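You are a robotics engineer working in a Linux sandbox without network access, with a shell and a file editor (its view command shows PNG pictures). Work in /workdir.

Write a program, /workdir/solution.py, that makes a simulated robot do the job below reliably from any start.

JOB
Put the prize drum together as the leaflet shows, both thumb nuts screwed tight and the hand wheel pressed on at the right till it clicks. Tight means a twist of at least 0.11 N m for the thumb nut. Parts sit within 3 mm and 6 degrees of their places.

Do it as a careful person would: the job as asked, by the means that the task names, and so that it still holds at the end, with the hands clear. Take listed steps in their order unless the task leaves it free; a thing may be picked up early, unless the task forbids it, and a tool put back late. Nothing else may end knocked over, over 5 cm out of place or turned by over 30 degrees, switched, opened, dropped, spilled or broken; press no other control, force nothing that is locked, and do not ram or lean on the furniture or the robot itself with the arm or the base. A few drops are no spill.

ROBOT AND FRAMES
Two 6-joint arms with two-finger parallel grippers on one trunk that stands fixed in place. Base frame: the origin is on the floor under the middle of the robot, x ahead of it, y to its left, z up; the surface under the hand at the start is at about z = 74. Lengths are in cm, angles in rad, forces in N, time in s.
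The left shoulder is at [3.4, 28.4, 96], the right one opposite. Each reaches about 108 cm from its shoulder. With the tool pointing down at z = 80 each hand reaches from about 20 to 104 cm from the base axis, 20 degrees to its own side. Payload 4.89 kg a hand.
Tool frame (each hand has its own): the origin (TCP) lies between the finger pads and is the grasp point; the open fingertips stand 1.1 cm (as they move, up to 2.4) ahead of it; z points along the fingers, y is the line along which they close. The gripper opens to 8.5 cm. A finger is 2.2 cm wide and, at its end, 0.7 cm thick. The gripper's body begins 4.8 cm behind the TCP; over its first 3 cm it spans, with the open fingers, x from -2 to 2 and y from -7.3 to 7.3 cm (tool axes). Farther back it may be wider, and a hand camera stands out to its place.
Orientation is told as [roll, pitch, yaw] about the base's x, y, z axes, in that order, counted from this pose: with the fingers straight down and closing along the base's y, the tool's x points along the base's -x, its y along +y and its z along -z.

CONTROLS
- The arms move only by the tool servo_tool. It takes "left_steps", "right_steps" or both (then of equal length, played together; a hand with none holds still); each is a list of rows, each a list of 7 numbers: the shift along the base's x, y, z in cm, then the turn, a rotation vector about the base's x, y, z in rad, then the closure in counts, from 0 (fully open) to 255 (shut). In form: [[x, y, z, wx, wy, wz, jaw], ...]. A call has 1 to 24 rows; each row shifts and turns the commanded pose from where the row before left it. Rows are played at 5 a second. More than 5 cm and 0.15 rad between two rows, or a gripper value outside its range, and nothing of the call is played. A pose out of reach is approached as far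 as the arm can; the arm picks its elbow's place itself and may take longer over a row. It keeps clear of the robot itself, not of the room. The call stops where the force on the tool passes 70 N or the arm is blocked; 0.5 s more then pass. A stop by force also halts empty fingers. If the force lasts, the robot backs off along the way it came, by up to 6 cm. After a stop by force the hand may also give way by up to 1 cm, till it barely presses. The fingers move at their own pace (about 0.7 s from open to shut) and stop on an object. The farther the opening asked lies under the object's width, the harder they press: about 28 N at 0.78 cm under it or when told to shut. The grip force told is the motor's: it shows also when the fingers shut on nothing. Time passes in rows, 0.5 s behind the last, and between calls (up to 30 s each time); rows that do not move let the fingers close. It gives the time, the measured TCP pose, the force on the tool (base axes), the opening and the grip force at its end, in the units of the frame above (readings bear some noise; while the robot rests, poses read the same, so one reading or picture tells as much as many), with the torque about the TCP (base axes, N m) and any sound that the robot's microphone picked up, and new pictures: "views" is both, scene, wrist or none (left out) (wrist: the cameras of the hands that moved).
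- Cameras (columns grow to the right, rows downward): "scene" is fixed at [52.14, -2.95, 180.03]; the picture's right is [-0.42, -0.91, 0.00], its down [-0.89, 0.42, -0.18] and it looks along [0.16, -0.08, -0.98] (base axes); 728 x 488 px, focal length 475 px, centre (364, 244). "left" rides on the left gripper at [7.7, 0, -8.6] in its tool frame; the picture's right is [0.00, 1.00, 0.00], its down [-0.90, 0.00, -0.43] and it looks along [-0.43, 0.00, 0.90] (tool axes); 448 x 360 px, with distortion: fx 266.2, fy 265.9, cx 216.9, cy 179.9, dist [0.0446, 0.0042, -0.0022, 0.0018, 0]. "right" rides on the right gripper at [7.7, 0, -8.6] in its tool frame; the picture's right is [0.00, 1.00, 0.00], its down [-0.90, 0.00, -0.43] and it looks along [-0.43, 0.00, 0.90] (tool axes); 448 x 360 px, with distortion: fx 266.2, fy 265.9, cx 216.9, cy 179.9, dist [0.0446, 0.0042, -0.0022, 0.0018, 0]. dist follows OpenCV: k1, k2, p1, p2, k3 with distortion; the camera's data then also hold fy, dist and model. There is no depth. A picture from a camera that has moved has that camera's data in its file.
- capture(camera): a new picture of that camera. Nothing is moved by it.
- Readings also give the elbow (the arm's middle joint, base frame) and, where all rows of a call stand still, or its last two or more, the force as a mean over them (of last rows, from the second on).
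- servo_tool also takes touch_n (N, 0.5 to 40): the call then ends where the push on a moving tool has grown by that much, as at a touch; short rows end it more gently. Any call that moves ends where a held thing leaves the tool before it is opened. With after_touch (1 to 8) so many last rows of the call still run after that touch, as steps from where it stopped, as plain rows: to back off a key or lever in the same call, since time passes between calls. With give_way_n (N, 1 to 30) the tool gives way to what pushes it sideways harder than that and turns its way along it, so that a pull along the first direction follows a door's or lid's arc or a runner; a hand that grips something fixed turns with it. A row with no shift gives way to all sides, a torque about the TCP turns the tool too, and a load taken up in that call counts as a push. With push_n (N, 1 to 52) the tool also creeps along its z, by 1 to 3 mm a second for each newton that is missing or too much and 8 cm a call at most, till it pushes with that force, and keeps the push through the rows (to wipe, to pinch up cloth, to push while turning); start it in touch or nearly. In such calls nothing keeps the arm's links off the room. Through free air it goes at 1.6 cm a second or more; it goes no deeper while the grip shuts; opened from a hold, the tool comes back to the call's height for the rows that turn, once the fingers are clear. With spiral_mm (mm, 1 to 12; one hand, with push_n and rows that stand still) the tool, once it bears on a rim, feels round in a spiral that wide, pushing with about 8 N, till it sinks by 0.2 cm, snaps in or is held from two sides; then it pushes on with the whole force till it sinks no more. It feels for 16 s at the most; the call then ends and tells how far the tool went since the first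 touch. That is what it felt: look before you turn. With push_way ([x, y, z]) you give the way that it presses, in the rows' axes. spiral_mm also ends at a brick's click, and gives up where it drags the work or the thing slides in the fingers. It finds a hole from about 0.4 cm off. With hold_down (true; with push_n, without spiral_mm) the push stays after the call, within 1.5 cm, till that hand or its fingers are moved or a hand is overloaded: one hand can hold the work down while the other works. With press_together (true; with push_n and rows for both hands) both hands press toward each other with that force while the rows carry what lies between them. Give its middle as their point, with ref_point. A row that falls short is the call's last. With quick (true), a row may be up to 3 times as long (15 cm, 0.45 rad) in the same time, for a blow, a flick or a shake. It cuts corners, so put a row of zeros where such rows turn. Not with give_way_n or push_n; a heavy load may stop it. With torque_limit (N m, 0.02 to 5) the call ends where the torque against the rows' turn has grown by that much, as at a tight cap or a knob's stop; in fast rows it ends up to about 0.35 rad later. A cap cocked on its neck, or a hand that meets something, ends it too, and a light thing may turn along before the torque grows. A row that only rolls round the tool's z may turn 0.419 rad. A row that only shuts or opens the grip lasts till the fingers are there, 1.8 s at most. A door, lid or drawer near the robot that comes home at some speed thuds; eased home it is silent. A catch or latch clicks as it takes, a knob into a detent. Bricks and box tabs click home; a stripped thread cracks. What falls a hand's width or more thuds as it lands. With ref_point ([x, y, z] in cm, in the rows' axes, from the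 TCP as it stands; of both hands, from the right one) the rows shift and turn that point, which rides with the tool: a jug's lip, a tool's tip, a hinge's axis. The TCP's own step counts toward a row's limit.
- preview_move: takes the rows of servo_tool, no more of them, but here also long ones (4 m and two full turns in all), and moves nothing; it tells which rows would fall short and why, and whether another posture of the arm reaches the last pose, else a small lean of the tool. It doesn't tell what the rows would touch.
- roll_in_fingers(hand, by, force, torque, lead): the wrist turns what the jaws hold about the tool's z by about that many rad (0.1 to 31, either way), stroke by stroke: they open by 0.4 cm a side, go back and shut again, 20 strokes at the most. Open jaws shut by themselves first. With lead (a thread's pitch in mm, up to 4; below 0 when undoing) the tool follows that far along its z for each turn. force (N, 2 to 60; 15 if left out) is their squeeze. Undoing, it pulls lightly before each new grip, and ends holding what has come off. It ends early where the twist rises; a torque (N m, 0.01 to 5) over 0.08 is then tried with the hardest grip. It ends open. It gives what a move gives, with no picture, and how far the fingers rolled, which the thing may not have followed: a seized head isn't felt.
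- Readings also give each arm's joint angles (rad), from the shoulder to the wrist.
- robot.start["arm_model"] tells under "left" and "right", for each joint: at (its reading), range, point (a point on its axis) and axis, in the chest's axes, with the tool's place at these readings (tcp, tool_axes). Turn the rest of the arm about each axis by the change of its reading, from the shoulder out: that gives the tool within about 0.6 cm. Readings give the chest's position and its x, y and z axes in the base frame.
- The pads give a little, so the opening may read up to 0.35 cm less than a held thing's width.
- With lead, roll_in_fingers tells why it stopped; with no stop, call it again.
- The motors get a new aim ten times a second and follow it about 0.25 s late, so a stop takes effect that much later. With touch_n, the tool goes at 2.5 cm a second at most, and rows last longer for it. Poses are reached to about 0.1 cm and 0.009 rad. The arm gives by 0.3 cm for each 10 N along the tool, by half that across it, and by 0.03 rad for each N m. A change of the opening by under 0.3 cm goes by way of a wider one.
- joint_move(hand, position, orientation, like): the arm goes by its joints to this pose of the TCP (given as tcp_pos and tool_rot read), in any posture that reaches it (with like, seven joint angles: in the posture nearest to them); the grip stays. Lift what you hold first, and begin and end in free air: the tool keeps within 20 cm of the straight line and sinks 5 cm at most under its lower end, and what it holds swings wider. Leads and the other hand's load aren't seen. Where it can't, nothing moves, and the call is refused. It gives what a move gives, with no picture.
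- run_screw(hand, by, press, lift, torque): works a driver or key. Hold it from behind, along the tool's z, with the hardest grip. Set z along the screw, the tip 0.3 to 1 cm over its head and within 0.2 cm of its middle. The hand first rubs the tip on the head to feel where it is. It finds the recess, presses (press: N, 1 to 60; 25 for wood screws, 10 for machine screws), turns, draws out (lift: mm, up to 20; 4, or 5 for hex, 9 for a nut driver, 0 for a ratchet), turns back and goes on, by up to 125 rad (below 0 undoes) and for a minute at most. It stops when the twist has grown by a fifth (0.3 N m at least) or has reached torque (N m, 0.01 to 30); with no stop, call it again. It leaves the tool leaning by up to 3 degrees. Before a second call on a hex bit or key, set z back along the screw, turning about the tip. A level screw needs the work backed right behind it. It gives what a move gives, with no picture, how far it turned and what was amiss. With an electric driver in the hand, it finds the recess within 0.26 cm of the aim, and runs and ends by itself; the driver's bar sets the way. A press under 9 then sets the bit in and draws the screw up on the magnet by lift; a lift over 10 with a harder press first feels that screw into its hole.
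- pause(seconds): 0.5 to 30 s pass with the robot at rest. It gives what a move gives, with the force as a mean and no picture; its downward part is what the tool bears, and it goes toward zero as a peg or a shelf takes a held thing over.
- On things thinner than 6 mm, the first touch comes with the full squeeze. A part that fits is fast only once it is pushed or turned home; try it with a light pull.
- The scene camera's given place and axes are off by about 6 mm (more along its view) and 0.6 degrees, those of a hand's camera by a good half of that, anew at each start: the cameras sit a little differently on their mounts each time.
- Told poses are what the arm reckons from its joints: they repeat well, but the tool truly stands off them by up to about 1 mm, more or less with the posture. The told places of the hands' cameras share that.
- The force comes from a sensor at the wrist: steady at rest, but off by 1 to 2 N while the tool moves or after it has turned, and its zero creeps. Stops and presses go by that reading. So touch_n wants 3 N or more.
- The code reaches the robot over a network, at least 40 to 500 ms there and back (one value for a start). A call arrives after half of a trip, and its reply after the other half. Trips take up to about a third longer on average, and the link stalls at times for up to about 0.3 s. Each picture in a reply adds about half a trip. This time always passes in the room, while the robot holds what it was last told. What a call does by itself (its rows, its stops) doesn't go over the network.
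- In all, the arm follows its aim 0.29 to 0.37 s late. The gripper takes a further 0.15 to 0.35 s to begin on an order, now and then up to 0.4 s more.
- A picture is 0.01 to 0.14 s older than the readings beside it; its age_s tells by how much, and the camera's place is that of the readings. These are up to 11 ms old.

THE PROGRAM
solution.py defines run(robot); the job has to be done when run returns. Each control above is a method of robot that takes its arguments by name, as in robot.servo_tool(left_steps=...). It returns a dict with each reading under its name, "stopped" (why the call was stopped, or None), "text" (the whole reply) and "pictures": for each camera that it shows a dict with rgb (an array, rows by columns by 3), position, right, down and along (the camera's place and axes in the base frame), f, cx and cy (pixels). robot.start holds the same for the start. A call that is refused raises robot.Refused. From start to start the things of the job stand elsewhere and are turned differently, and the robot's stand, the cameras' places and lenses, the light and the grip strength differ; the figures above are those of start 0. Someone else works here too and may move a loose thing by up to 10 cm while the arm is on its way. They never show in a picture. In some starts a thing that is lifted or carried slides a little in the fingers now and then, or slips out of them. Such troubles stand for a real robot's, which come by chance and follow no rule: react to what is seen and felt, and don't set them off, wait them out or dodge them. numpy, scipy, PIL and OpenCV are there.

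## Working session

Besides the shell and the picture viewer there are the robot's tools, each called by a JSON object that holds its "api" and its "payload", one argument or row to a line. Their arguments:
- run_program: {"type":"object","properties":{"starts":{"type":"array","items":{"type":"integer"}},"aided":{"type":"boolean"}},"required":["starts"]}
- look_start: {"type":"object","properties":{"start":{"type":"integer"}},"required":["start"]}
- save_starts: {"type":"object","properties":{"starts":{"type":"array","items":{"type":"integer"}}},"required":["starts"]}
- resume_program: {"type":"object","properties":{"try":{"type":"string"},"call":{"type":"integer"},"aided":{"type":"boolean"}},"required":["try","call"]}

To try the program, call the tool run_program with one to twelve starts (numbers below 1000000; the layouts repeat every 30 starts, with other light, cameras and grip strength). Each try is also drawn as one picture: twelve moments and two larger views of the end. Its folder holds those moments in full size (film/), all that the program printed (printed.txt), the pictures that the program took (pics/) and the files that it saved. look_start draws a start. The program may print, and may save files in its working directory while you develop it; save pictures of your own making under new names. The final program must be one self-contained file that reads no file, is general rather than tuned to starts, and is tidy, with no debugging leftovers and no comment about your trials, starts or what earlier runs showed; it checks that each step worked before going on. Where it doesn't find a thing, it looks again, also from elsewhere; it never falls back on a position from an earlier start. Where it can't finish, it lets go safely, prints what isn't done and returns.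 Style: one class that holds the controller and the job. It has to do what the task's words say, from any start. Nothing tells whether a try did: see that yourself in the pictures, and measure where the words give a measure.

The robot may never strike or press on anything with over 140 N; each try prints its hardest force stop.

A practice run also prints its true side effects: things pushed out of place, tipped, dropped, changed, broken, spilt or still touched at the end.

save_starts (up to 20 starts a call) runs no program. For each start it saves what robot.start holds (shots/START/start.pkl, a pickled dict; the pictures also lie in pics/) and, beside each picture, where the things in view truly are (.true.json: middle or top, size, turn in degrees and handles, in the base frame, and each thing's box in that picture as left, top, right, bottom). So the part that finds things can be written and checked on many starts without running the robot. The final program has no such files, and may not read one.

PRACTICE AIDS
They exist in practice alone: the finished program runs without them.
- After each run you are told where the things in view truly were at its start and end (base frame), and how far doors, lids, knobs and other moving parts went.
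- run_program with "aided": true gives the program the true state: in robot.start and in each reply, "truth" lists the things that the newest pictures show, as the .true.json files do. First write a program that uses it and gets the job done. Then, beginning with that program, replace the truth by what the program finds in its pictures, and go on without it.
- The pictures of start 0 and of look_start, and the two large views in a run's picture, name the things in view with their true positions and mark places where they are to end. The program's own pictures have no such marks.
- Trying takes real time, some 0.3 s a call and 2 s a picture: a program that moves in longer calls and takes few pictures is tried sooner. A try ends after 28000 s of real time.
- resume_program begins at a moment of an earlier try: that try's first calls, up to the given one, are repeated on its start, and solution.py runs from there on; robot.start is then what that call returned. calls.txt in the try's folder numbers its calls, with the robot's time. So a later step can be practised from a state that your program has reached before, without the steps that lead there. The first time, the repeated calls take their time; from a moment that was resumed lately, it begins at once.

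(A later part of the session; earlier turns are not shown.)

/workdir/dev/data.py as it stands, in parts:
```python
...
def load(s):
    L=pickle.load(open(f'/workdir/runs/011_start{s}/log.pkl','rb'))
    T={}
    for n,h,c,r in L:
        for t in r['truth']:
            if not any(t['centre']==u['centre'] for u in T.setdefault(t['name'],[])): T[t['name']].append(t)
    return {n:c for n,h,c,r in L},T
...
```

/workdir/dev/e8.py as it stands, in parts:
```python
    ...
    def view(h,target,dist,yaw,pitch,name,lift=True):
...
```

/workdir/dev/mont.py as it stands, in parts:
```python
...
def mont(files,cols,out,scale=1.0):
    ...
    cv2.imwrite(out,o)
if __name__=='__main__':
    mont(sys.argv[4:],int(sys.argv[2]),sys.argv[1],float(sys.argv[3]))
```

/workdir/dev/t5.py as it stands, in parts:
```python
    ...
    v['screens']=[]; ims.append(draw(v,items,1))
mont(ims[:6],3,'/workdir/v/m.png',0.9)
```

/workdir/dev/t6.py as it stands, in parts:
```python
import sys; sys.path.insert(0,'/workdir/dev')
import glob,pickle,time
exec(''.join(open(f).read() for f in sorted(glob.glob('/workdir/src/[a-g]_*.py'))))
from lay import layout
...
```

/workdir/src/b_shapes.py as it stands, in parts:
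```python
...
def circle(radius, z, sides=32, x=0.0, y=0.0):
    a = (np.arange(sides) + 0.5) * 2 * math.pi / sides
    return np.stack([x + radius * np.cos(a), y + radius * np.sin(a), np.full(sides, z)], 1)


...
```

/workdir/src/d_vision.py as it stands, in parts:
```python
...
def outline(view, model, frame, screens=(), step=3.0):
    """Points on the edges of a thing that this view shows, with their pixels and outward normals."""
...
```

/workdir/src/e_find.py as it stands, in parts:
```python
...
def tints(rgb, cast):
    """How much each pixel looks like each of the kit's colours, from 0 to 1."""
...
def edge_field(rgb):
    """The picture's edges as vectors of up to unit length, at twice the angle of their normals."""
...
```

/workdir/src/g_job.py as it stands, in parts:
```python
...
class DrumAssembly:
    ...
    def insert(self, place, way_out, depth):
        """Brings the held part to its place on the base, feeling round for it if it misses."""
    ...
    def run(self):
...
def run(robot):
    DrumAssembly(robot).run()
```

```bash
cd /workdir; ls runs/013_start1; cut -c1-330 runs/013_start1/log.txt | head -120
```

```text
calls.txt
film
film.png
log.txt
pics
printed.txt
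solution.py
views.pkl
view 1 left call 0 t 0.0 (70.50 33.18 99.68 | z [ 0.  0. -1.] yaw 180.0) ('mount', array([ 7.32, -0.07, -8.17]), np.float64(0.82))
   truth [(' base', [73.4, -10.3, 75.4], -87.0, 0), (' post', [61.4, 19.6, 80.9], 0.0, 0), (' post', [70.4, 19.6, 80.9], 0.0, 0), (' drum', [68.1, -37.2, 79.6], 152.0, 90), (' dish', [70.2, 7.1, 75.1], 17.0, 0), ('b nut', [63.3, 31.3, 75.7], -136.0, 0), ('b nut', [60.5, 25.5, 75.7], 119.0, 0), ('wheel', [59.7, -30.7, 76.2], -141
view 2 right call 0 t 0.0 (54.66 -12.31 99.70 | z [-0.  0. -1.] yaw 180.0) ('mount', array([ 7.81, -0.11, -9.24]), np.float64(0.84))
   truth [(' base', [73.4, -10.3, 75.4], -87.0, 0), (' post', [61.4, 19.6, 80.9], 0.0, 0), (' post', [70.4, 19.6, 80.9], 0.0, 0), (' drum', [68.1, -37.2, 79.6], 152.0, 90), (' dish', [70.2, 7.1, 75.1], 17.0, 0), ('b nut', [63.3, 31.3, 75.7], -136.0, 0), ('b nut', [60.5, 25.5, 75.7], 119.0, 0), ('wheel', [59.7, -30.7, 76.2], -141
view 3 scene call 9 t 13.8  
   truth [(' base', [73.4, -10.3, 75.4], -87.0, 0), (' post', [61.4, 19.6, 80.9], 0.0, 0), (' post', [70.4, 19.6, 80.9], 0.0, 0), (' drum', [68.1, -37.2, 79.6], 152.0, 90), (' dish', [70.2, 7.1, 75.1], 17.0, 0), ('b nut', [63.3, 31.3, 75.7], -136.0, 0), ('b nut', [60.5, 25.5, 75.7], 119.0, 0), ('wheel', [59.7, -30.7, 76.2], -141
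   things leaflet* [96.55 -5.45 73.99] r0 y-99 m1.12 s0.68; tray* [64.23 24.62 74.02] r0 y-90 m1.92 s1.00; tray* [ 64.89 -36.89  74.02] r0 y-95 m1.84 s1.00; base* [ 74.3  -10.79  74.01] r0 y-86 m1.31 s0.98; rack* [66.53 19.13 74.8 ] r0 y-180 m1.12 s0.90; drum* [ 69.47 -36.87  79.6 ] r90 y-5 m1.07 s0.70; dish* [70.8   6.66 75.1 ]
view 4 right call 14 t 28.1 (67.17 -37.45 101.49 | z [-0.25  0.06 -0.96] yaw 164.9) ('mount', array([ 7.81, -0.11, -9.23]), np.float64(0.84))
   truth [(' base', [73.4, -10.3, 75.4], -87.0, 0), (' post', [61.4, 19.6, 80.9], 0.0, 0), (' post', [70.4, 19.6, 80.9], 0.0, 0), (' drum', [68.1, -37.2, 79.6], 152.0, 90), (' dish', [70.2, 7.1, 75.1], 17.0, 0), ('b nut', [63.3, 31.3, 75.7], -136.0, 0), ('b nut', [60.5, 25.5, 75.7], 119.0, 0), ('wheel', [59.7, -30.7, 76.2], -141
     rejected post [ 80.1 -19.2  74.8] r90 m0.63 s0.32
     rejected dish [ 46.2 -35.7  76.3] r76 m0.71 s0.32
     rejected nut [ 68.7 -41.3  76.1] r90 m0.65 s0.73
   things tray* [ 63.74 -36.1   73.82] r0 y-96 m1.88 s1.00; base* [ 73.46 -10.28  73.91] r0 y-87 m1.23 s0.85; rack* [ 67.45 -13.82  76.8 ] r0 y93 m0.92 s0.66; drum* [ 68.29 -36.09  79.6 ] r90 y-6 m1.29 s0.58; dish [70.8   6.66 75.1 ] r0 y-0 m1.52 s1.00; wheel* [ 59.71 -30.67  76.94] r0 y0 m1.53 s0.88; nut [63.57 30.84 75.7 ] r0 
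view 5 right call 19 t 43.7 (75.40 -12.77 101.55 | z [-0.13  0.22 -0.97] yaw 119.9) ('mount', array([ 7.82, -0.12, -9.26]), np.float64(0.85))
   truth [(' base', [73.4, -10.3, 75.4], -87.0, 0), (' post', [61.4, 19.6, 80.9], 0.0, 0), (' post', [70.4, 19.6, 80.9], 0.0, 0), (' drum', [68.1, -37.2, 79.6], 152.0, 90), (' dish', [70.2, 7.1, 75.1], 17.0, 0), ('b nut', [63.3, 31.3, 75.7], -136.0, 0), ('b nut', [60.5, 25.5, 75.7], 119.0, 0), ('wheel', [59.7, -30.7, 76.2], -141
   things tray* [ 63.66 -36.26  73.89] r0 y-96 m1.80 s1.00; base* [ 73.39 -10.38  73.82] r0 y-87 m1.34 s0.91; drum [ 68.29 -36.09  79.6 ] r90 y-6 m1.29 s0.58; dish* [70.13  6.95 75.1 ] r0 y0 m1.51 s0.83; wheel* [ 59.68 -30.67  76.9 ] r0 y-0 m1.43 s0.80; nut [63.57 30.84 75.7 ] r0 y-0 m1.40 s0.78; nut [60.81 25.   75.7 ] r0 y0 m1
view 6 left call 28 t 65.0 (66.50 24.65 101.49 | z [-0.26  0.   -0.97] yaw 179.8) ('mount', array([ 7.32, -0.08, -8.15]), np.float64(0.82))
   truth [(' base', [73.4, -10.3, 75.4], -87.0, 0), (' post', [61.4, 19.6, 80.9], 0.0, 0), (' post', [70.4, 19.6, 80.9], 0.0, 0), (' drum', [68.1, -37.2, 79.6], 152.0, 90), (' dish', [70.2, 7.1, 75.1], 17.0, 0), ('b nut', [63.3, 31.3, 75.7], -136.0, 0), ('b nut', [60.5, 25.5, 75.7], 119.0, 0), ('wheel', [59.7, -30.7, 76.2], -141
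     rejected post [70.4 19.5 80.8] r0 m0.65 s0.77
     rejected post [61.4 19.5 80.8] r0 m0.73 s0.89
   things tray* [63.96 24.92 73.98] r0 y-90 m1.87 s1.00; rack* [65.94 19.45 74.81] r0 y-0 m1.08 s0.90; drum [ 68.29 -36.09  79.6 ] r90 y-6 m1.29 s0.58; dish* [70.26  6.93 75.11] r0 y0 m1.45 s0.93; wheel [ 59.68 -30.67  76.9 ] r0 y-0 m1.43 s0.80; nut* [63.37 31.11 75.71] r0 y0 m1.48 s0.84; nut* [60.57 25.34 75.71] r0 y-0 m1.57 s1
=== mount dish call 28 t 65.0 cpu 26
  plan dish 1.1 left 5.4 (70.26 6.93 77.51 | z [ 0. -0. -1.] yaw -180.0) spot None
view 7 left call 33 t 76.8 (70.30 6.94 84.50 | z [-0. -0. -1.] yaw -179.9) ('mount', array([ 7.32, -0.07, -8.17]), np.float64(0.88))
   truth [(' base', [73.4, -10.3, 75.4], -87.0, 0), (' post', [61.4, 19.6, 80.9], 0.0, 0), (' post', [70.4, 19.6, 80.9], 0.0, 0), (' drum', [68.1, -37.2, 79.6], 152.0, 90), (' dish', [70.2, 7.1, 75.1], 17.0, 0), ('b nut', [63.3, 31.3, 75.7], -136.0, 0), ('b nut', [60.5, 25.5, 75.7], 119.0, 0), ('wheel', [59.7, -30.7, 76.2], -141
     rejected post [70.3  0.1 77.6] r90 m0.66 s0.60
     rejected post [70.7 -1.  74.8] r90 m0.76 s0.74
     rejected post [73.4 -0.8 74.8] r90 m0.74 s0.74
   things drum [ 68.29 -36.09  79.6 ] r90 y-6 m1.29 s0.58; dish* [70.25  7.11 75.06] r0 y0 m1.74 s1.00; wheel [ 59.68 -30.67  76.9 ] r0 y-0 m1.43 s0.80; nut [63.37 31.11 75.71] r0 y0 m1.48 s0.84; nut [60.57 25.34 75.71] r0 y-0 m1.57 s1.00
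  plan dish 0.5 left 5.4 (70.25 7.11 77.46 | z [ 0.  0. -1.] yaw -179.8) spot None
    call 38 t 89.6 l {'touch_n': 5} [70.25, 7.1, 77.47] F [0.0, 0.4, 0.5] w 7.04 []
view 8 left call 47 t 102.6 (70.72 -10.55 81.71 | z [-0.    0.01 -1.  ] yaw -177.4) 
   truth [(' base', [73.4, -10.3, 75.4], -87.0, 0), (' post', [61.4, 19.6, 80.9], 0.0, 0), (' post', [70.4, 19.6, 80.9], 0.0, 0), (' drum', [68.1, -37.2, 79.6], 152.0, 90), (' dish', [70.6, -10.5, 79.4], 19.0, 0), ('b nut', [63.3, 31.3, 75.7], -136.0, 0), ('b nut', [60.5, 25.5, 75.7], 119.0, 0), ('wheel', [59.7, -30.7, 76.2], -1
   refind n1 (70.72 -10.53 78.17 | z [-0.   -0.01  1.  ] yaw 2.7) moved [ 0.   -0.01  0.  ] [0.  0.1 0. ] m1.27 s0.98 L130
   refind n1 (73.50 -10.32 73.96 | z [-0.01  0.    1.  ] yaw -87.0) moved [0.11 0.06 0.14] [ 0.1 -0.4  0. ] m1.13 s0.74 L305
    call 51 t 110.8 l {'touch_n': 4} [68.27, -10.55, 79.7] F [0.4, -0.3, 0.9] w 5.37 ['stopped in row 18 (left hand): the force on the tool changed by as much as was asked; the commanded pose now l']
  push True (68.28 -10.60 79.68 | z [ 0.01  0.   -1.  ] yaw -177.1) err [-0.01  0.05  0.02]
view 9 left call 57 t 118.6 (68.23 -10.55 86.71 | z [ 0.01  0.   -1.  ] yaw -177.5) ('mount', array([ 7.31, -0.07, -8.16]), np.float64(0.82))
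   truth [(' base', [73.4, -10.3, 75.4], -87.0, 0), (' post', [61.4, 19.6, 80.9], 0.0, 0), (' post', [70.4, 19.6, 80.9], 0.0, 0), (' drum', [68.1, -37.2, 79.6], 152.0, 90), (' dish', [68.2, -10.6, 77.3], 19.0, 0), ('b nut', [63.3, 31.3, 75.7], -136.0, 0), ('b nut', [60.5, 25.5, 75.7], 119.0, 0), ('wheel', [59.7, -30.7, 76.2], -1
   refind n1 (73.54 -10.31 73.97 | z [0. 0. 1.] yaw -87.1) moved [ 0.04  0.01 -0.03] [-0.1  0.  -0.1] m1.25 s0.82 L319
   refind n1 (68.27 -10.54 76.16 | z [ 0.   -0.01  1.  ] yaw -86.9) moved [-0.03 -0.08 -0.02] [0.  0.5 0.3] m1.69 s1.00 L74
=== mount post call 57 t 118.6 cpu 31
view 10 scene call 63 t 129.1  
   truth [(' base', [73.4, -10.3, 75.4], -87.0, 0), (' post', [61.4, 19.6, 80.9], 0.0, 0), (' post', [70.4, 19.6, 80.9], 0.0, 0), (' drum', [68.1, -37.2, 79.6], 152.0, 90), (' dish', [68.2, -10.6, 77.3], 19.0, 0), ('b nut', [63.3, 31.3, 75.7], -136.0, 0), ('b nut', [60.5, 25.5, 75.7], 119.0, 0), ('wheel', [59.7, -30.7, 76.2], -1
   things leaflet* [96.56 -5.44 73.99] r0 y-99 m1.12 s0.65; tray* [64.24 24.62 74.02] r0 y-90 m1.92 s1.00; tray* [ 64.89 -36.89  74.02] r0 y-95 m1.84 s1.00; base* [ 74.3  -10.8   74.01] r0 y-86 m1.40 s0.97; rack* [66.41 19.13 74.8 ] r0 y0 m1.15 s0.95; drum* [ 69.47 -36.88  79.6 ] r90 y-4 m1.06 s0.72; wheel* [ 60.74 -31.44  76.9 
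view 11 right call 68 t 144.4 (67.04 -37.54 101.53 | z [-0.25  0.06 -0.97] yaw 165.3) ('mount', array([ 7.81, -0.11, -9.24]), np.float64(0.85))
   truth [(' base', [73.4, -10.3, 75.4], -87.0, 0), (' post', [61.4, 19.6, 80.9], 0.0, 0), (' post', [70.4, 19.6, 80.9], 0.0, 0), (' drum', [68.1, -37.2, 79.6], 152.0, 90), (' dish', [68.2, -10.6, 77.3], 19.0, 0), ('b nut', [63.3, 31.3, 75.7], -136.0, 0), ('b nut', [60.5, 25.5, 75.7], 119.0, 0), ('wheel', [59.7, -30.7, 76.2], -1
     rejected post [ 79.8 -19.2  74.8] r90 m0.63 s0.42
     rejected nut [ 68.2 -41.2  76.1] r90 m1.12 s0.39
   things tray* [ 63.69 -36.1   73.82] r0 y-96 m1.88 s1.00; base* [ 73.38 -10.26  73.93] r0 y-87 m1.30 s0.89; rack* [ 67.35 -13.91  76.8 ] r0 y93 m0.93 s0.64; drum* [ 68.24 -36.08  79.6 ] r90 y-6 m1.29 s0.57; wheel* [ 59.65 -30.66  76.93] r0 y0 m1.52 s0.90; nut [63.57 30.84 75.7 ] r0 y-0 m1.40 s0.78; nut [60.81 25.   75.7 ] r0 y
view 12 right call 73 t 159.0 (75.45 -12.83 101.56 | z [-0.14  0.22 -0.97] yaw 120.1) ('mount', array([ 7.82, -0.12, -9.25]), np.float64(0.83))
   truth [(' base', [73.4, -10.3, 75.4], -87.0, 0), (' post', [61.4, 19.6, 80.9], 0.0, 0), (' post', [70.4, 19.6, 80.9], 0.0, 0), (' drum', [68.1, -37.2, 79.6], 152.0, 90), (' dish', [68.2, -10.6, 77.3], 19.0, 0), ('b nut', [63.3, 31.3, 75.7], -136.0, 0), ('b nut', [60.5, 25.5, 75.7], 119.0, 0), ('wheel', [59.7, -30.7, 76.2], -1
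   things tray* [ 63.68 -36.22  73.89] r0 y-96 m1.81 s1.00; drum [ 68.24 -36.08  79.6 ] r90 y-6 m1.29 s0.57; wheel* [ 59.69 -30.63  76.91] r0 y-0 m1.42 s0.79; nut [63.57 30.84 75.7 ] r0 y-0 m1.40 s0.78; nut [60.81 25.   75.7 ] r0 y0 m1.39 s0.78
view 13 left call 80 t 178.8 (66.53 24.63 101.55 | z [-0.26 -0.   -0.96] yaw 179.8) ('mount', array([ 7.32, -0.1 , -8.06]), np.float64(0.69))
   truth [(' base', [73.4, -10.3, 75.4], -87.0, 0), (' post', [61.4, 19.6, 80.9], 0.0, 0), (' post', [70.4, 19.6, 80.9], 0.0, 0), (' drum', [68.1, -37.2, 79.6], 152.0, 90), (' dish', [68.2, -10.6, 77.3], 19.0, 0), ('b nut', [63.3, 31.3, 75.7], -136.0, 0), ('b nut', [60.5, 25.5, 75.7], 119.0, 0), ('wheel', [59.7, -30.7, 76.2], -1
     rejected post [70.4 19.5 80.8] r0 m0.63 s0.83
     rejected post [61.4 19.6 80.8] r0 m0.72 s0.84
     rejected post [73.4 55.4 75.1] r90 m0.65 s0.73
     rejected post [76.  -3.5 82.8] r0 m0.71 s0.61
     rejected post [70.4 19.5 80.8] r0 m0.64 s0.81
   things tray* [63.97 24.96 73.99] r0 y-90 m1.86 s1.00; rack* [65.96 19.48 74.81] r0 y-0 m1.08 s0.93; drum [ 68.24 -36.08  79.6 ] r90 y-6 m1.29 s0.57; wheel [ 59.69 -30.63  76.91] r0 y-0 m1.42 s0.79; nut* [63.4  31.17 75.71] r0 y0 m1.47 s0.82; nut* [60.57 25.41 75.71] r0 y-0 m1.55 s1.00
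view 14 right call 89 t 198.4 (56.95 -56.14 101.50 | z [-0.21  0.13 -0.97] yaw 150.1) ('mount', array([ 7.81, -0.11, -9.23]), np.float64(0.8))
   truth [(' base', [73.4, -10.3, 75.4], -87.0, 0), (' post', [61.4, 19.6, 80.9], 0.0, 0), (' post', [70.4, 19.6, 80.9], 0.0, 0), (' drum', [68.1, -37.2, 79.6], 152.0, 90), (' dish', [68.2, -10.6, 77.3], 19.0, 0), ('b nut', [63.3, 31.3, 75.7], -136.0, 0), ('b nut', [60.5, 25.5, 75.7], 119.0, 0), ('wheel', [59.7, -30.7, 76.2], -1
     rejected post [ 79.2 -77.6  75.1] r90 m0.77 s0.56
   things tray* [ 63.75 -36.09  73.93] r0 y-96 m1.84 s1.00; drum* [ 68.25 -36.1   79.61] r90 y-6 m0.98 s0.81; wheel* [ 59.67 -30.7   76.92] r0 y-0 m1.48 s0.76; nut [63.4  31.17 75.71] r0 y0 m1.47 s0.82; nut [60.57 25.41 75.71] r0 y-0 m1.55 s1.00
view 15 right call 94 t 210.6 (83.88 -56.98 101.62 | z [ 0.12  0.22 -0.97] yaw 60.0) ('mount', array([ 7.81, -0.1 , -9.23]), np.float64(0.83))
   truth [(' base', [73.4, -10.3, 75.4], -87.0, 0), (' post', [61.4, 19.6, 80.9], 0.0, 0), (' post', [70.4, 19.6, 80.9], 0.0, 0), (' drum', [68.1, -37.2, 79.6], 152.0, 90), (' dish', [68.2, -10.6, 77.3], 19.0, 0), ('b nut', [63.3, 31.3, 75.7], -136.0, 0), ('b nut', [60.5, 25.5, 75.7], 119.0, 0), ('wheel', [59.7, -30.7, 76.2], -1
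     rejected post [101.6 -71.7  80. ] r0 m0.65 s0.56
     rejected post [104.9 -76.   74.8] r90 m0.75 s0.59
     rejected post [103.4 -73.8  80. ] r0 m0.77 s0.66
     rejected post [105.2 -76.8  80. ] r0 m0.80 s0.66
   things drum* [ 68.24 -36.23  79.59] r90 y-6 m1.06 s0.64; wheel [ 59.67 -30.7   76.92] r0 y-0 m1.48 s0.76; nut [63.4  31.17 75.71] r0 y0 m1.47 s0.82; nut [60.57 25.41 75.71] r0 y-0 m1.55 s1.00
view 16 right call 99 t 226.2 (57.22 -30.00 101.58 | z [-0.25  0.   -0.97] yaw -179.6) ('mount', array([ 7.81, -0.12, -9.24]), np.float64(0.85))
   truth [(' base', [73.4, -10.3, 75.4], -87.0, 0), (' post', [61.4, 19.6, 80.9], 0.0, 0), (' post', [70.4, 19.6, 80.9], 0.0, 0), (' drum', [68.1, -37.2, 79.6], 152.0, 90), (' dish', [68.2, -10.6, 77.3], 19.0, 0), ('b nut', [63.3, 31.3, 75.7], -136.0, 0), ('b nut', [60.5, 25.5, 75.7], 119.0, 0), ('wheel', [59.7, -30.7, 76.2], -1
     rejected post [ 70.9 -19.8  75.1] r90 m0.64 s0.35
   things tray* [ 63.77 -36.04  73.83] r0 y-96 m1.81 s1.00; rack* [ 71.99 -18.23  76.8 ] r0 y3 m0.98 s0.61; drum* [ 68.23 -36.03  79.58] r90 y-6 m1.12 s0.61; wheel* [ 59.72 -30.54  76.91] r0 y0 m1.55 s0.78; nut [63.4  31.17 75.71] r0 y0 m1.47 s0.82; nut [60.57 25.41 75.71] r0 y-0 m1.55 s1.00
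view 17 right call 104 t 240.2 (84.38 -32.32 101.48 | z [ 0.07  0.25 -0.96] yaw 75.0) ('mount', array([ 7.82, -0.11, -9.21]), np.float64(0.76))
   truth [(' base', [73.4, -10.3, 75.4], -87.0, 0), (' post', [61.4, 19.6, 80.9], 0.0, 0), (' post', [70.4, 19.6, 80.9], 0.0, 0), (' drum', [68.1, -37.2, 79.6], 152.0, 90), (' dish', [68.2, -10.6, 77.3], 19.0, 0), ('b nut', [63.3, 31.3, 75.7], -136.0, 0), ('b nut', [60.5, 25.5, 75.7], 119.0, 0), ('wheel', [59.7, -30.7, 76.2], -1
     rejected rack [ 74.9 -18.2  76.8] r0 m0.80 s0.48
     rejected rack [ 74.8 -18.2  76.8] r0 m0.79 s0.49
     rejected rack [ 74.8 -18.2  76.8] r0 m0.79 s0.49
     rejected rack [ 79.7 -13.   76.8] r0 m0.77 s0.37
   things tray* [ 63.64 -36.21  73.9 ] r0 y-96 m1.84 s1.00; base* [ 73.38 -10.37  73.94] r0 y-87 m1.39 s0.73; drum* [ 68.27 -36.14  79.59] r90 y-6 m0.96 s0.75; wheel* [ 59.74 -30.73  76.92] r0 y0 m1.47 s0.80; nut [63.4  31.17 75.71] r0 y0 m1.47 s0.82; nut [60.57 25.41 75.71] r0 y-0 m1.55 s1.00
view 18 right call 109 t 256.3 (57.00 -3.87 101.54 | z [-0.23 -0.13 -0.97] yaw -149.8) ('mount', array([ 7.82, -0.11, -9.18]), np.float64(0.81))
   truth [(' base', [73.4, -10.3, 75.4], -87.0, 0), (' post', [61.4, 19.6, 80.9], 0.0, 0), (' post', [70.4, 19.6, 80.9], 0.0, 0), (' drum', [68.1, -37.2, 79.6], 152.0, 90), (' dish', [68.2, -10.6, 77.3], 19.0, 0), ('b nut', [63.3, 31.3, 75.7], -136.0, 0), ('b nut', [60.5, 25.5, 75.7], 119.0, 0), ('wheel', [59.7, -30.7, 76.2], -1
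     rejected post [56.9 13.6 74.8] r90 m0.79 s0.44
   things tray* [63.88 25.2  73.93] r0 y-90 m1.85 s1.00; tray* [ 63.76 -36.05  73.97] r0 y-96 m1.84 s1.00; base* [ 73.46 -10.23  73.83] r0 y-87 m1.38 s0.88; rack* [68.08 14.68 74.79] r0 y178 m0.91 s0.59; drum [ 68.27 -36.14  79.59] r90 y-6 m0.96 s0.75; wheel* [ 59.68 -30.51  76.91] r0 y-0 m1.38 s0.81; nut [63.4  31.17 75.71] r0 
view 19 right call 111 t 268.4 (83.84 -6.99 101.55 | z [ 0.13  0.22 -0.97] yaw 59.9) ('mount', array([ 7.81, -0.11, -9.24]), np.float64(0.82))
   truth [(' base', [73.4, -10.3, 75.4], -87.0, 0), (' post', [61.4, 19.6, 80.9], 0.0, 0), (' post', [70.4, 19.6, 80.9], 0.0, 0), (' drum', [68.1, -37.2, 79.6], 152.0, 90), (' dish', [68.2, -10.6, 77.3], 19.0, 0), ('b nut', [63.3, 31.3, 75.7], -136.0, 0), ('b nut', [60.5, 25.5, 75.7], 119.0, 0), ('wheel', [59.7, -30.7, 76.2], -1
   things base* [ 73.33 -10.29  73.92] r0 y-87 m1.33 s0.75; rack* [69.51 14.6  74.8 ] r0 y180 m0.82 s0.63; drum [ 68.27 -36.14  79.59] r90 y-6 m0.96 s0.75; wheel [ 59.68 -30.51  76.91] r0 y-0 m1.38 s0.81; nut [63.4  31.17 75.71] r0 y0 m1.47 s0.82; nut [60.57 25.41 75.71] r0 y-0 m1.55 s1.00
view 20 left call 117 t 286.8 (57.31 25.03 101.53 | z [-0.26  0.   -0.97] yaw 179.8) ('mount', array([ 7.31, -0.07, -8.16]), np.float64(0.81))
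   truth [(' base', [73.4, -10.3, 75.4], -87.0, 0), (' post', [61.4, 19.6, 80.9], 0.0, 0), (' post', [70.4, 19.6, 80.9], 0.0, 0), (' drum', [68.1, -37.2, 79.6], 152.0, 90), (' dish', [68.2, -10.6, 77.3], 19.0, 0), ('b nut', [63.3, 31.3, 75.7], -136.0, 0), ('b nut', [60.5, 25.5, 75.7], 119.0, 0), ('wheel', [59.7, -30.7, 76.2], -1
     rejected post [61.4 19.5 80.8] r0 m0.71 s0.78
     rejected post [70.5 19.4 80.8] r0 m0.73 s0.88
     rejected post [70.2 -0.9 74.8] r90 m0.60 s0.51
   things tray* [63.99 24.93 74.  ] r0 y-90 m1.77 s0.98; rack* [65.96 19.45 74.82] r0 y180 m1.14 s0.86; drum [ 68.27 -36.14  79.59] r90 y-6 m0.96 s0.75; wheel [ 59.68 -30.51  76.91] r0 y-0 m1.38 s0.81; nut* [60.57 25.36 75.71] r0 y-0 m1.42 s0.78; nut* [63.39 31.13 75.7 ] r0 y0 m1.46 s0.73
view 21 left call 122 t 300.5 (84.41 27.26 101.52 | z [ 0.07 -0.24 -0.97] yaw -75.2) ('mount', array([ 7.31, -0.1 , -8.08]), np.float64(0.69))
   truth [(' base', [73.4, -10.3, 75.4], -87.0, 0), (' post', [61.4, 19.6, 80.9], 0.0, 0), (' post', [70.4, 19.6, 80.9], 0.0, 0), (' drum', [68.1, -37.2, 79.6], 152.0, 90), (' dish', [68.2, -10.6, 77.3], 19.0, 0), ('b nut', [63.3, 31.3, 75.7], -136.0, 0), ('b nut', [60.5, 25.5, 75.7], 119.0, 0), ('wheel', [59.7, -30.7, 76.2], -1
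     rejected post [87.  56.1 80. ] r0 m0.72 s0.78
   things tray* [64.07 25.23 73.88] r0 y-90 m1.82 s1.00; rack* [66.06 19.73 74.76] r0 y-0 m1.30 s0.96; post* [70.54 19.71 80.79] r0 y179 m0.82 s0.81; drum [ 68.27 -36.14  79.59] r90 y-6 m0.96 s0.75; wheel [ 59.68 -30.51  76.91] r0 y-0 m1.38 s0.81; nut* [60.75 25.64 75.7 ] r0 y0 m1.49 s0.93; nut [63.39 31.13 75.7 ] r0 y0 m1.46 s0
  plan post 1.2 left 1.6 (70.54 19.79 84.08 | z [-0.01 -0.26 -0.97] yaw 88.8) spot None
view 22 left call 128 t 318.2 (70.60 21.58 90.85 | z [-0.01 -0.26 -0.96] yaw 88.9) ('mount', array([ 7.31, -0.08, -8.17]), np.float64(0.82))
   truth [(' base', [73.4, -10.3, 75.4], -87.0, 0), (' post', [61.4, 19.6, 80.9], 0.0, 0), (' post', [70.4, 19.6, 80.9], 0.0, 0), (' drum', [68.1, -37.2, 79.6], 152.0, 90), (' dish', [68.2, -10.6, 77.3], 19.0, 0), ('b nut', [63.3, 31.3, 75.7], -136.0, 0), ('b nut', [60.5, 25.5, 75.7], 119.0, 0), ('wheel', [59.7, -30.7, 76.2], -1
   things post* [61.31 19.57 80.78] r0 y-0 m0.94 s0.95; post* [70.33 19.53 80.79] r0 y0 m0.91 s0.90; drum [ 68.27 -36.14  79.59] r90 y-6 m0.96 s0.75; wheel* [ 59.37 -31.09  76.9 ] r0 y-0 m1.19 s0.92; nut* [60.43 25.46 75.71] r0 y0 m1.51 s0.95; nut [63.39 31.13 75.7 ] r0 y0 m1.46 s0.73
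  plan post 0.7 left 1.6 (61.32 19.65 84.07 | z [-0.01 -0.26 -0.97] yaw 89.8) spot None
  plan post 0.7 left 1.6 (70.33 19.60 84.08 | z [ 0.   -0.26 -0.97] yaw 90.2) spot None
    call 133 t 330.3 l {'touch_n': 5} [70.34, 19.61, 84.13] F [0.8, 0.1, -0.4] w 3.19 []
view 23 left call 143 t 345.0 (79.08 -16.81 87.43 | z [ 0.26  0.01 -0.97] yaw -177.7) 
   truth [(' base', [73.4, -10.3, 75.4], -87.0, 0), (' post', [61.4, 19.6, 80.9], 0.0, 0), (' post', [79.1, -16.8, 83.8], 92.0, 1), (' drum', [68.1, -37.2, 79.6], 152.0, 90), (' dish', [68.2, -10.6, 77.3], 19.0, 0), ('b nut', [63.3, 31.3, 75.7], -136.0, 0), ('b nut', [60.5, 25.5, 75.7], 119.0, 0), ('wheel', [59.7, -30.7, 76.2], 
   refind n5 (79.35 -16.77 77.64 | z [-0.01 -0.    1.  ] yaw 92.7) moved [0.07 0.01 0.53] [ 0.1 -0.9 -0. ] m0.98 s0.92 L175
   refind n2 (73.52 -10.35 73.95 | z [-0. -0.  1.] yaw -87.1) moved [ 0.18 -0.07  0.02] [-0.  -0.1 -0. ] m1.29 s0.92 L163
    call 147 t 352.1 l {'touch_n': 4} [76.77, -16.95, 86.34] F [0.5, 0.1, 0.4] w 1.61 ['stopped in row 13 (left hand): the force on the tool changed by as much as was asked; the commanded pose now l']
    call 148 t 353.8 l {'touch_n': 4} [76.76, -16.97, 86.34] F [1.1, 1.2, 0.1] w 1.61 ['stopped in row 5 (left hand): the force on the tool changed by as much as was asked; the commanded pose now li']
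  push False (76.73 -17.02 84.53 | z [ 0.24  0.01 -0.97] yaw -177.5) err [0.02 0.04 2.5 ]
view 24 left call 155 t 361.6 (79.18 -16.88 88.10 | z [ 0.24  0.02 -0.97] yaw -177.3) 
   truth [(' base', [73.4, -10.3, 75.4], -87.0, 0), (' post', [61.4, 19.6, 80.9], 0.0, 0), (' post', [79.1, -16.8, 84.5], 93.0, 0), (' drum', [68.1, -37.2, 79.6], 152.0, 90), (' dish', [68.2, -10.6, 77.3], 19.0, 0), ('b nut', [63.3, 31.3, 75.7], -136.0, 0), ('b nut', [60.5, 25.5, 75.7], 119.0, 0), ('wheel', [59.7, -30.7, 76.2], 
   refind n5 (79.28 -16.85 78.33 | z [-0. -0.  1.] yaw 93.1) moved [ 0.02  0.   -0.02] [ 0.  -0.1  0. ] m0.96 s0.92 L178
   refind n2 (73.51 -10.38 73.96 | z [-0.  0.  1.] yaw -87.2) moved [-0.   -0.02 -0.04] [-0.1 -0.  -0.1] m1.28 s0.86 L173
    call 157 t 366.7 l {'touch_n': 4} [76.78, -16.91, 86.37] F [-0.3, 0.3, 1.4] w 1.61 ['stopped in row 13 (left hand): the force on the tool changed by as much as was asked; the commanded pose now l']
    call 158 t 368.4 l {'touch_n': 4} [76.79, -16.94, 86.35] F [1.8, 0.2, 0.4] w 1.61 ['stopped in row 5 (left hand): the force on the tool changed by as much as was asked; the commanded pose now li']
```

```bash
cd /workdir; sed -n '120,400p' runs/013_start1/log.txt | grep -v truth | grep -E "call|push|refind|!!" | grep -v "^view" | cut -c1-125 | head -24
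cat > dev/vw.py <<'E'
import sys,glob,pickle
sys.path.insert(0,'/workdir/dev')
from mont import mont
exec(''.join(open(f).read() for f in sorted(glob.glob('/workdir/src/[a-g]_*.py'))))
np.set_printoptions(suppress=True,linewidth=200,precision=2)
def views(run):
    d=sorted(glob.glob(f'/workdir/runs/{run}*'))[0] if not run.startswith('/') else run
    return {v['n']:v for v in pickle.load(open(d+'/views.pkl','rb'))}
def full(v):
    v=dict(v,rgb=v['rgb'].astype(np.float32)); v.update(tints(v['rgb'],v['cast']),edges=edge_field(v['rgb'])); return v
def draw(view,items,scale=2,crop=None,gain=1.2):
    im=cv2.resize(np.clip(view['rgb'][:,:,::-1].astype(np.float32)*gain,0,255).astype(np.uint8),None,fx=scale,fy=scale,interpolation=cv2.INTER_CUBIC)
    P=[np.zeros((0,2))]
    for model,frame,*scr in items:
        l=outline(dict(view,screens=scr[0]) if scr else view,model,frame); P.append(l['pixels'])
        for p in l['pixels']: cv2.circle(im,tuple(int(x) for x in ((p+0.5)*scale-0.5)*16),12,(255,255,0),-1,cv2.LINE_AA,4)
    P=np.vstack(P)
    if crop and len(P):
        a=np.maximum(P.min(0)-crop,0)*scale; b=(P.max(0)+crop)*scale
        im=im[int(a[1]):int(b[1]),int(a[0]):int(b[0])]
    cv2.putText(im,str(view['n']),(5,20),0,0.7,(0,255,255),2)
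    return im
if __name__=='__main__':
    V=views(sys.argv[1]); ns=[int(a) for a in sys.argv[2].split(',')]; sc=float(sys.argv[3]) if sys.argv[3:] else 1.5
    mont([draw(V[n],V[n].get('fits',[]),sc) for n in ns],2 if len(ns)<=4 else 3,'/workdir/v/m.png',1)
E
cat dev/mont.py; python dev/vw.py 013_start1 6,22,23,7
```

```text
    call 158 t 368.4 l {'touch_n': 4} [76.79, -16.94, 86.35] F [1.8, 0.2, 0.4] w 1.61 ['stopped in row 5 (left hand): the for
  push False (76.68 -16.92 84.54 | z [ 0.24  0.01 -0.97] yaw -177.6) err [0.06 0.02 2.55]
    call 165 t 377.8 l {'touch_n': 4} [76.64, -16.92, 86.51] F [0.0, -0.4, 0.3] w 1.61 ['stopped in row 12 (left hand): the f
    call 166 t 379.4 l {'touch_n': 4} [76.64, -16.92, 86.51] F [0.2, 0.0, 1.1] w 1.61 ['stopped in row 5 (left hand): the for
  push False (76.63 -17.03 84.54 | z [ 0.24  0.01 -0.97] yaw -177.6) err [0.   0.14 2.48]
    call 173 t 388.9 l {'touch_n': 4} [76.74, -17.03, 86.45] F [0.5, 0.9, 1.3] w 1.61 ['stopped in row 12 (left hand): the fo
    call 174 t 390.4 l {'touch_n': 4} [76.73, -17.04, 86.45] F [0.1, 1.3, 0.2] w 1.61 ['stopped in row 4 (left hand): the for
  push False (76.69 -17.13 84.54 | z [ 0.24  0.01 -0.97] yaw -177.6) err [0.06 0.06 2.51]
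    call 181 t 399.6 l {'touch_n': 4} [76.75, -17.16, 86.53] F [-0.3, 0.0, 0.7] w 1.61 ['stopped in row 11 (left hand): the f
    call 182 t 401.3 l {'touch_n': 4} [76.75, -17.16, 86.53] F [0.3, -0.1, 0.8] w 1.61 ['stopped in row 5 (left hand): the fo
  push False (76.81 -17.13 84.54 | z [ 0.24  0.01 -0.97] yaw -177.6) err [-0.07 -0.03  2.42]
    call 188 t 409.6 l {'touch_n': 4} [76.81, -16.99, 86.32] F [-0.1, 0.6, 0.3] w 1.61 ['stopped in row 12 (left hand): the f
    call 189 t 415.2 l {'touch_n': 4} [76.86, -16.94, 84.53] F [0.2, 0.5, 1.7] w 1.61 []
    call 190 t 416.5 l {'touch_n': 4} [76.84, -16.96, 84.52] F [1.1, 2.6, 4.2] w 1.61 []
  push True (76.87 -17.02 84.54 | z [ 0.24  0.01 -0.97] yaw -177.6) err [-0.03  0.06 -0.02]
   refind n2 (73.50 -10.38 73.96 | z [-0.  0.  1.] yaw -87.4) moved [-0.01 -0.   -0.04] [-0.1 -0.  -0.2] m1.45 s0.91 L230
   refind n5 (76.91 -16.99 74.67 | z [0.01 0.01 1.  ] yaw -87.6) moved [-0.05  0.14 -0.11] [-0.3 -0.1 -0.2] m0.89 s0.94 L150
=== mount post call 196 t 424.9 cpu 107
!! find no post is to be seen on the table
Traceback (most recent call last):
import sys,cv2,numpy as np
def mont(files,cols,out,scale=1.0):
    ims=[cv2.imread(f) if isinstance(f,str) else f for f in files]
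    ims=[cv2.resize(i,None,fx=scale,fy=scale,interpolation=cv2.INTER_AREA if scale<1 else cv2.INTER_CUBIC) for i in ims]
    h=max(i.shape[0] for i in ims);w=max(i.shape[1] for i in ims)
    rows=(len(ims)+cols-1)//cols
    o=np.zeros((rows*h,cols*w,3),np.uint8)
    for k,i in enumerate(ims):
        o[k//cols*h:k//cols*h+i.shape[0],k%cols*w:k%cols*w+i.shape[1]]=i
    cv2.imwrite(out,o)
if __name__=='__main__':
    mont(sys.argv[4:],int(sys.argv[2]),sys.argv[1],float(sys.argv[3]))
```

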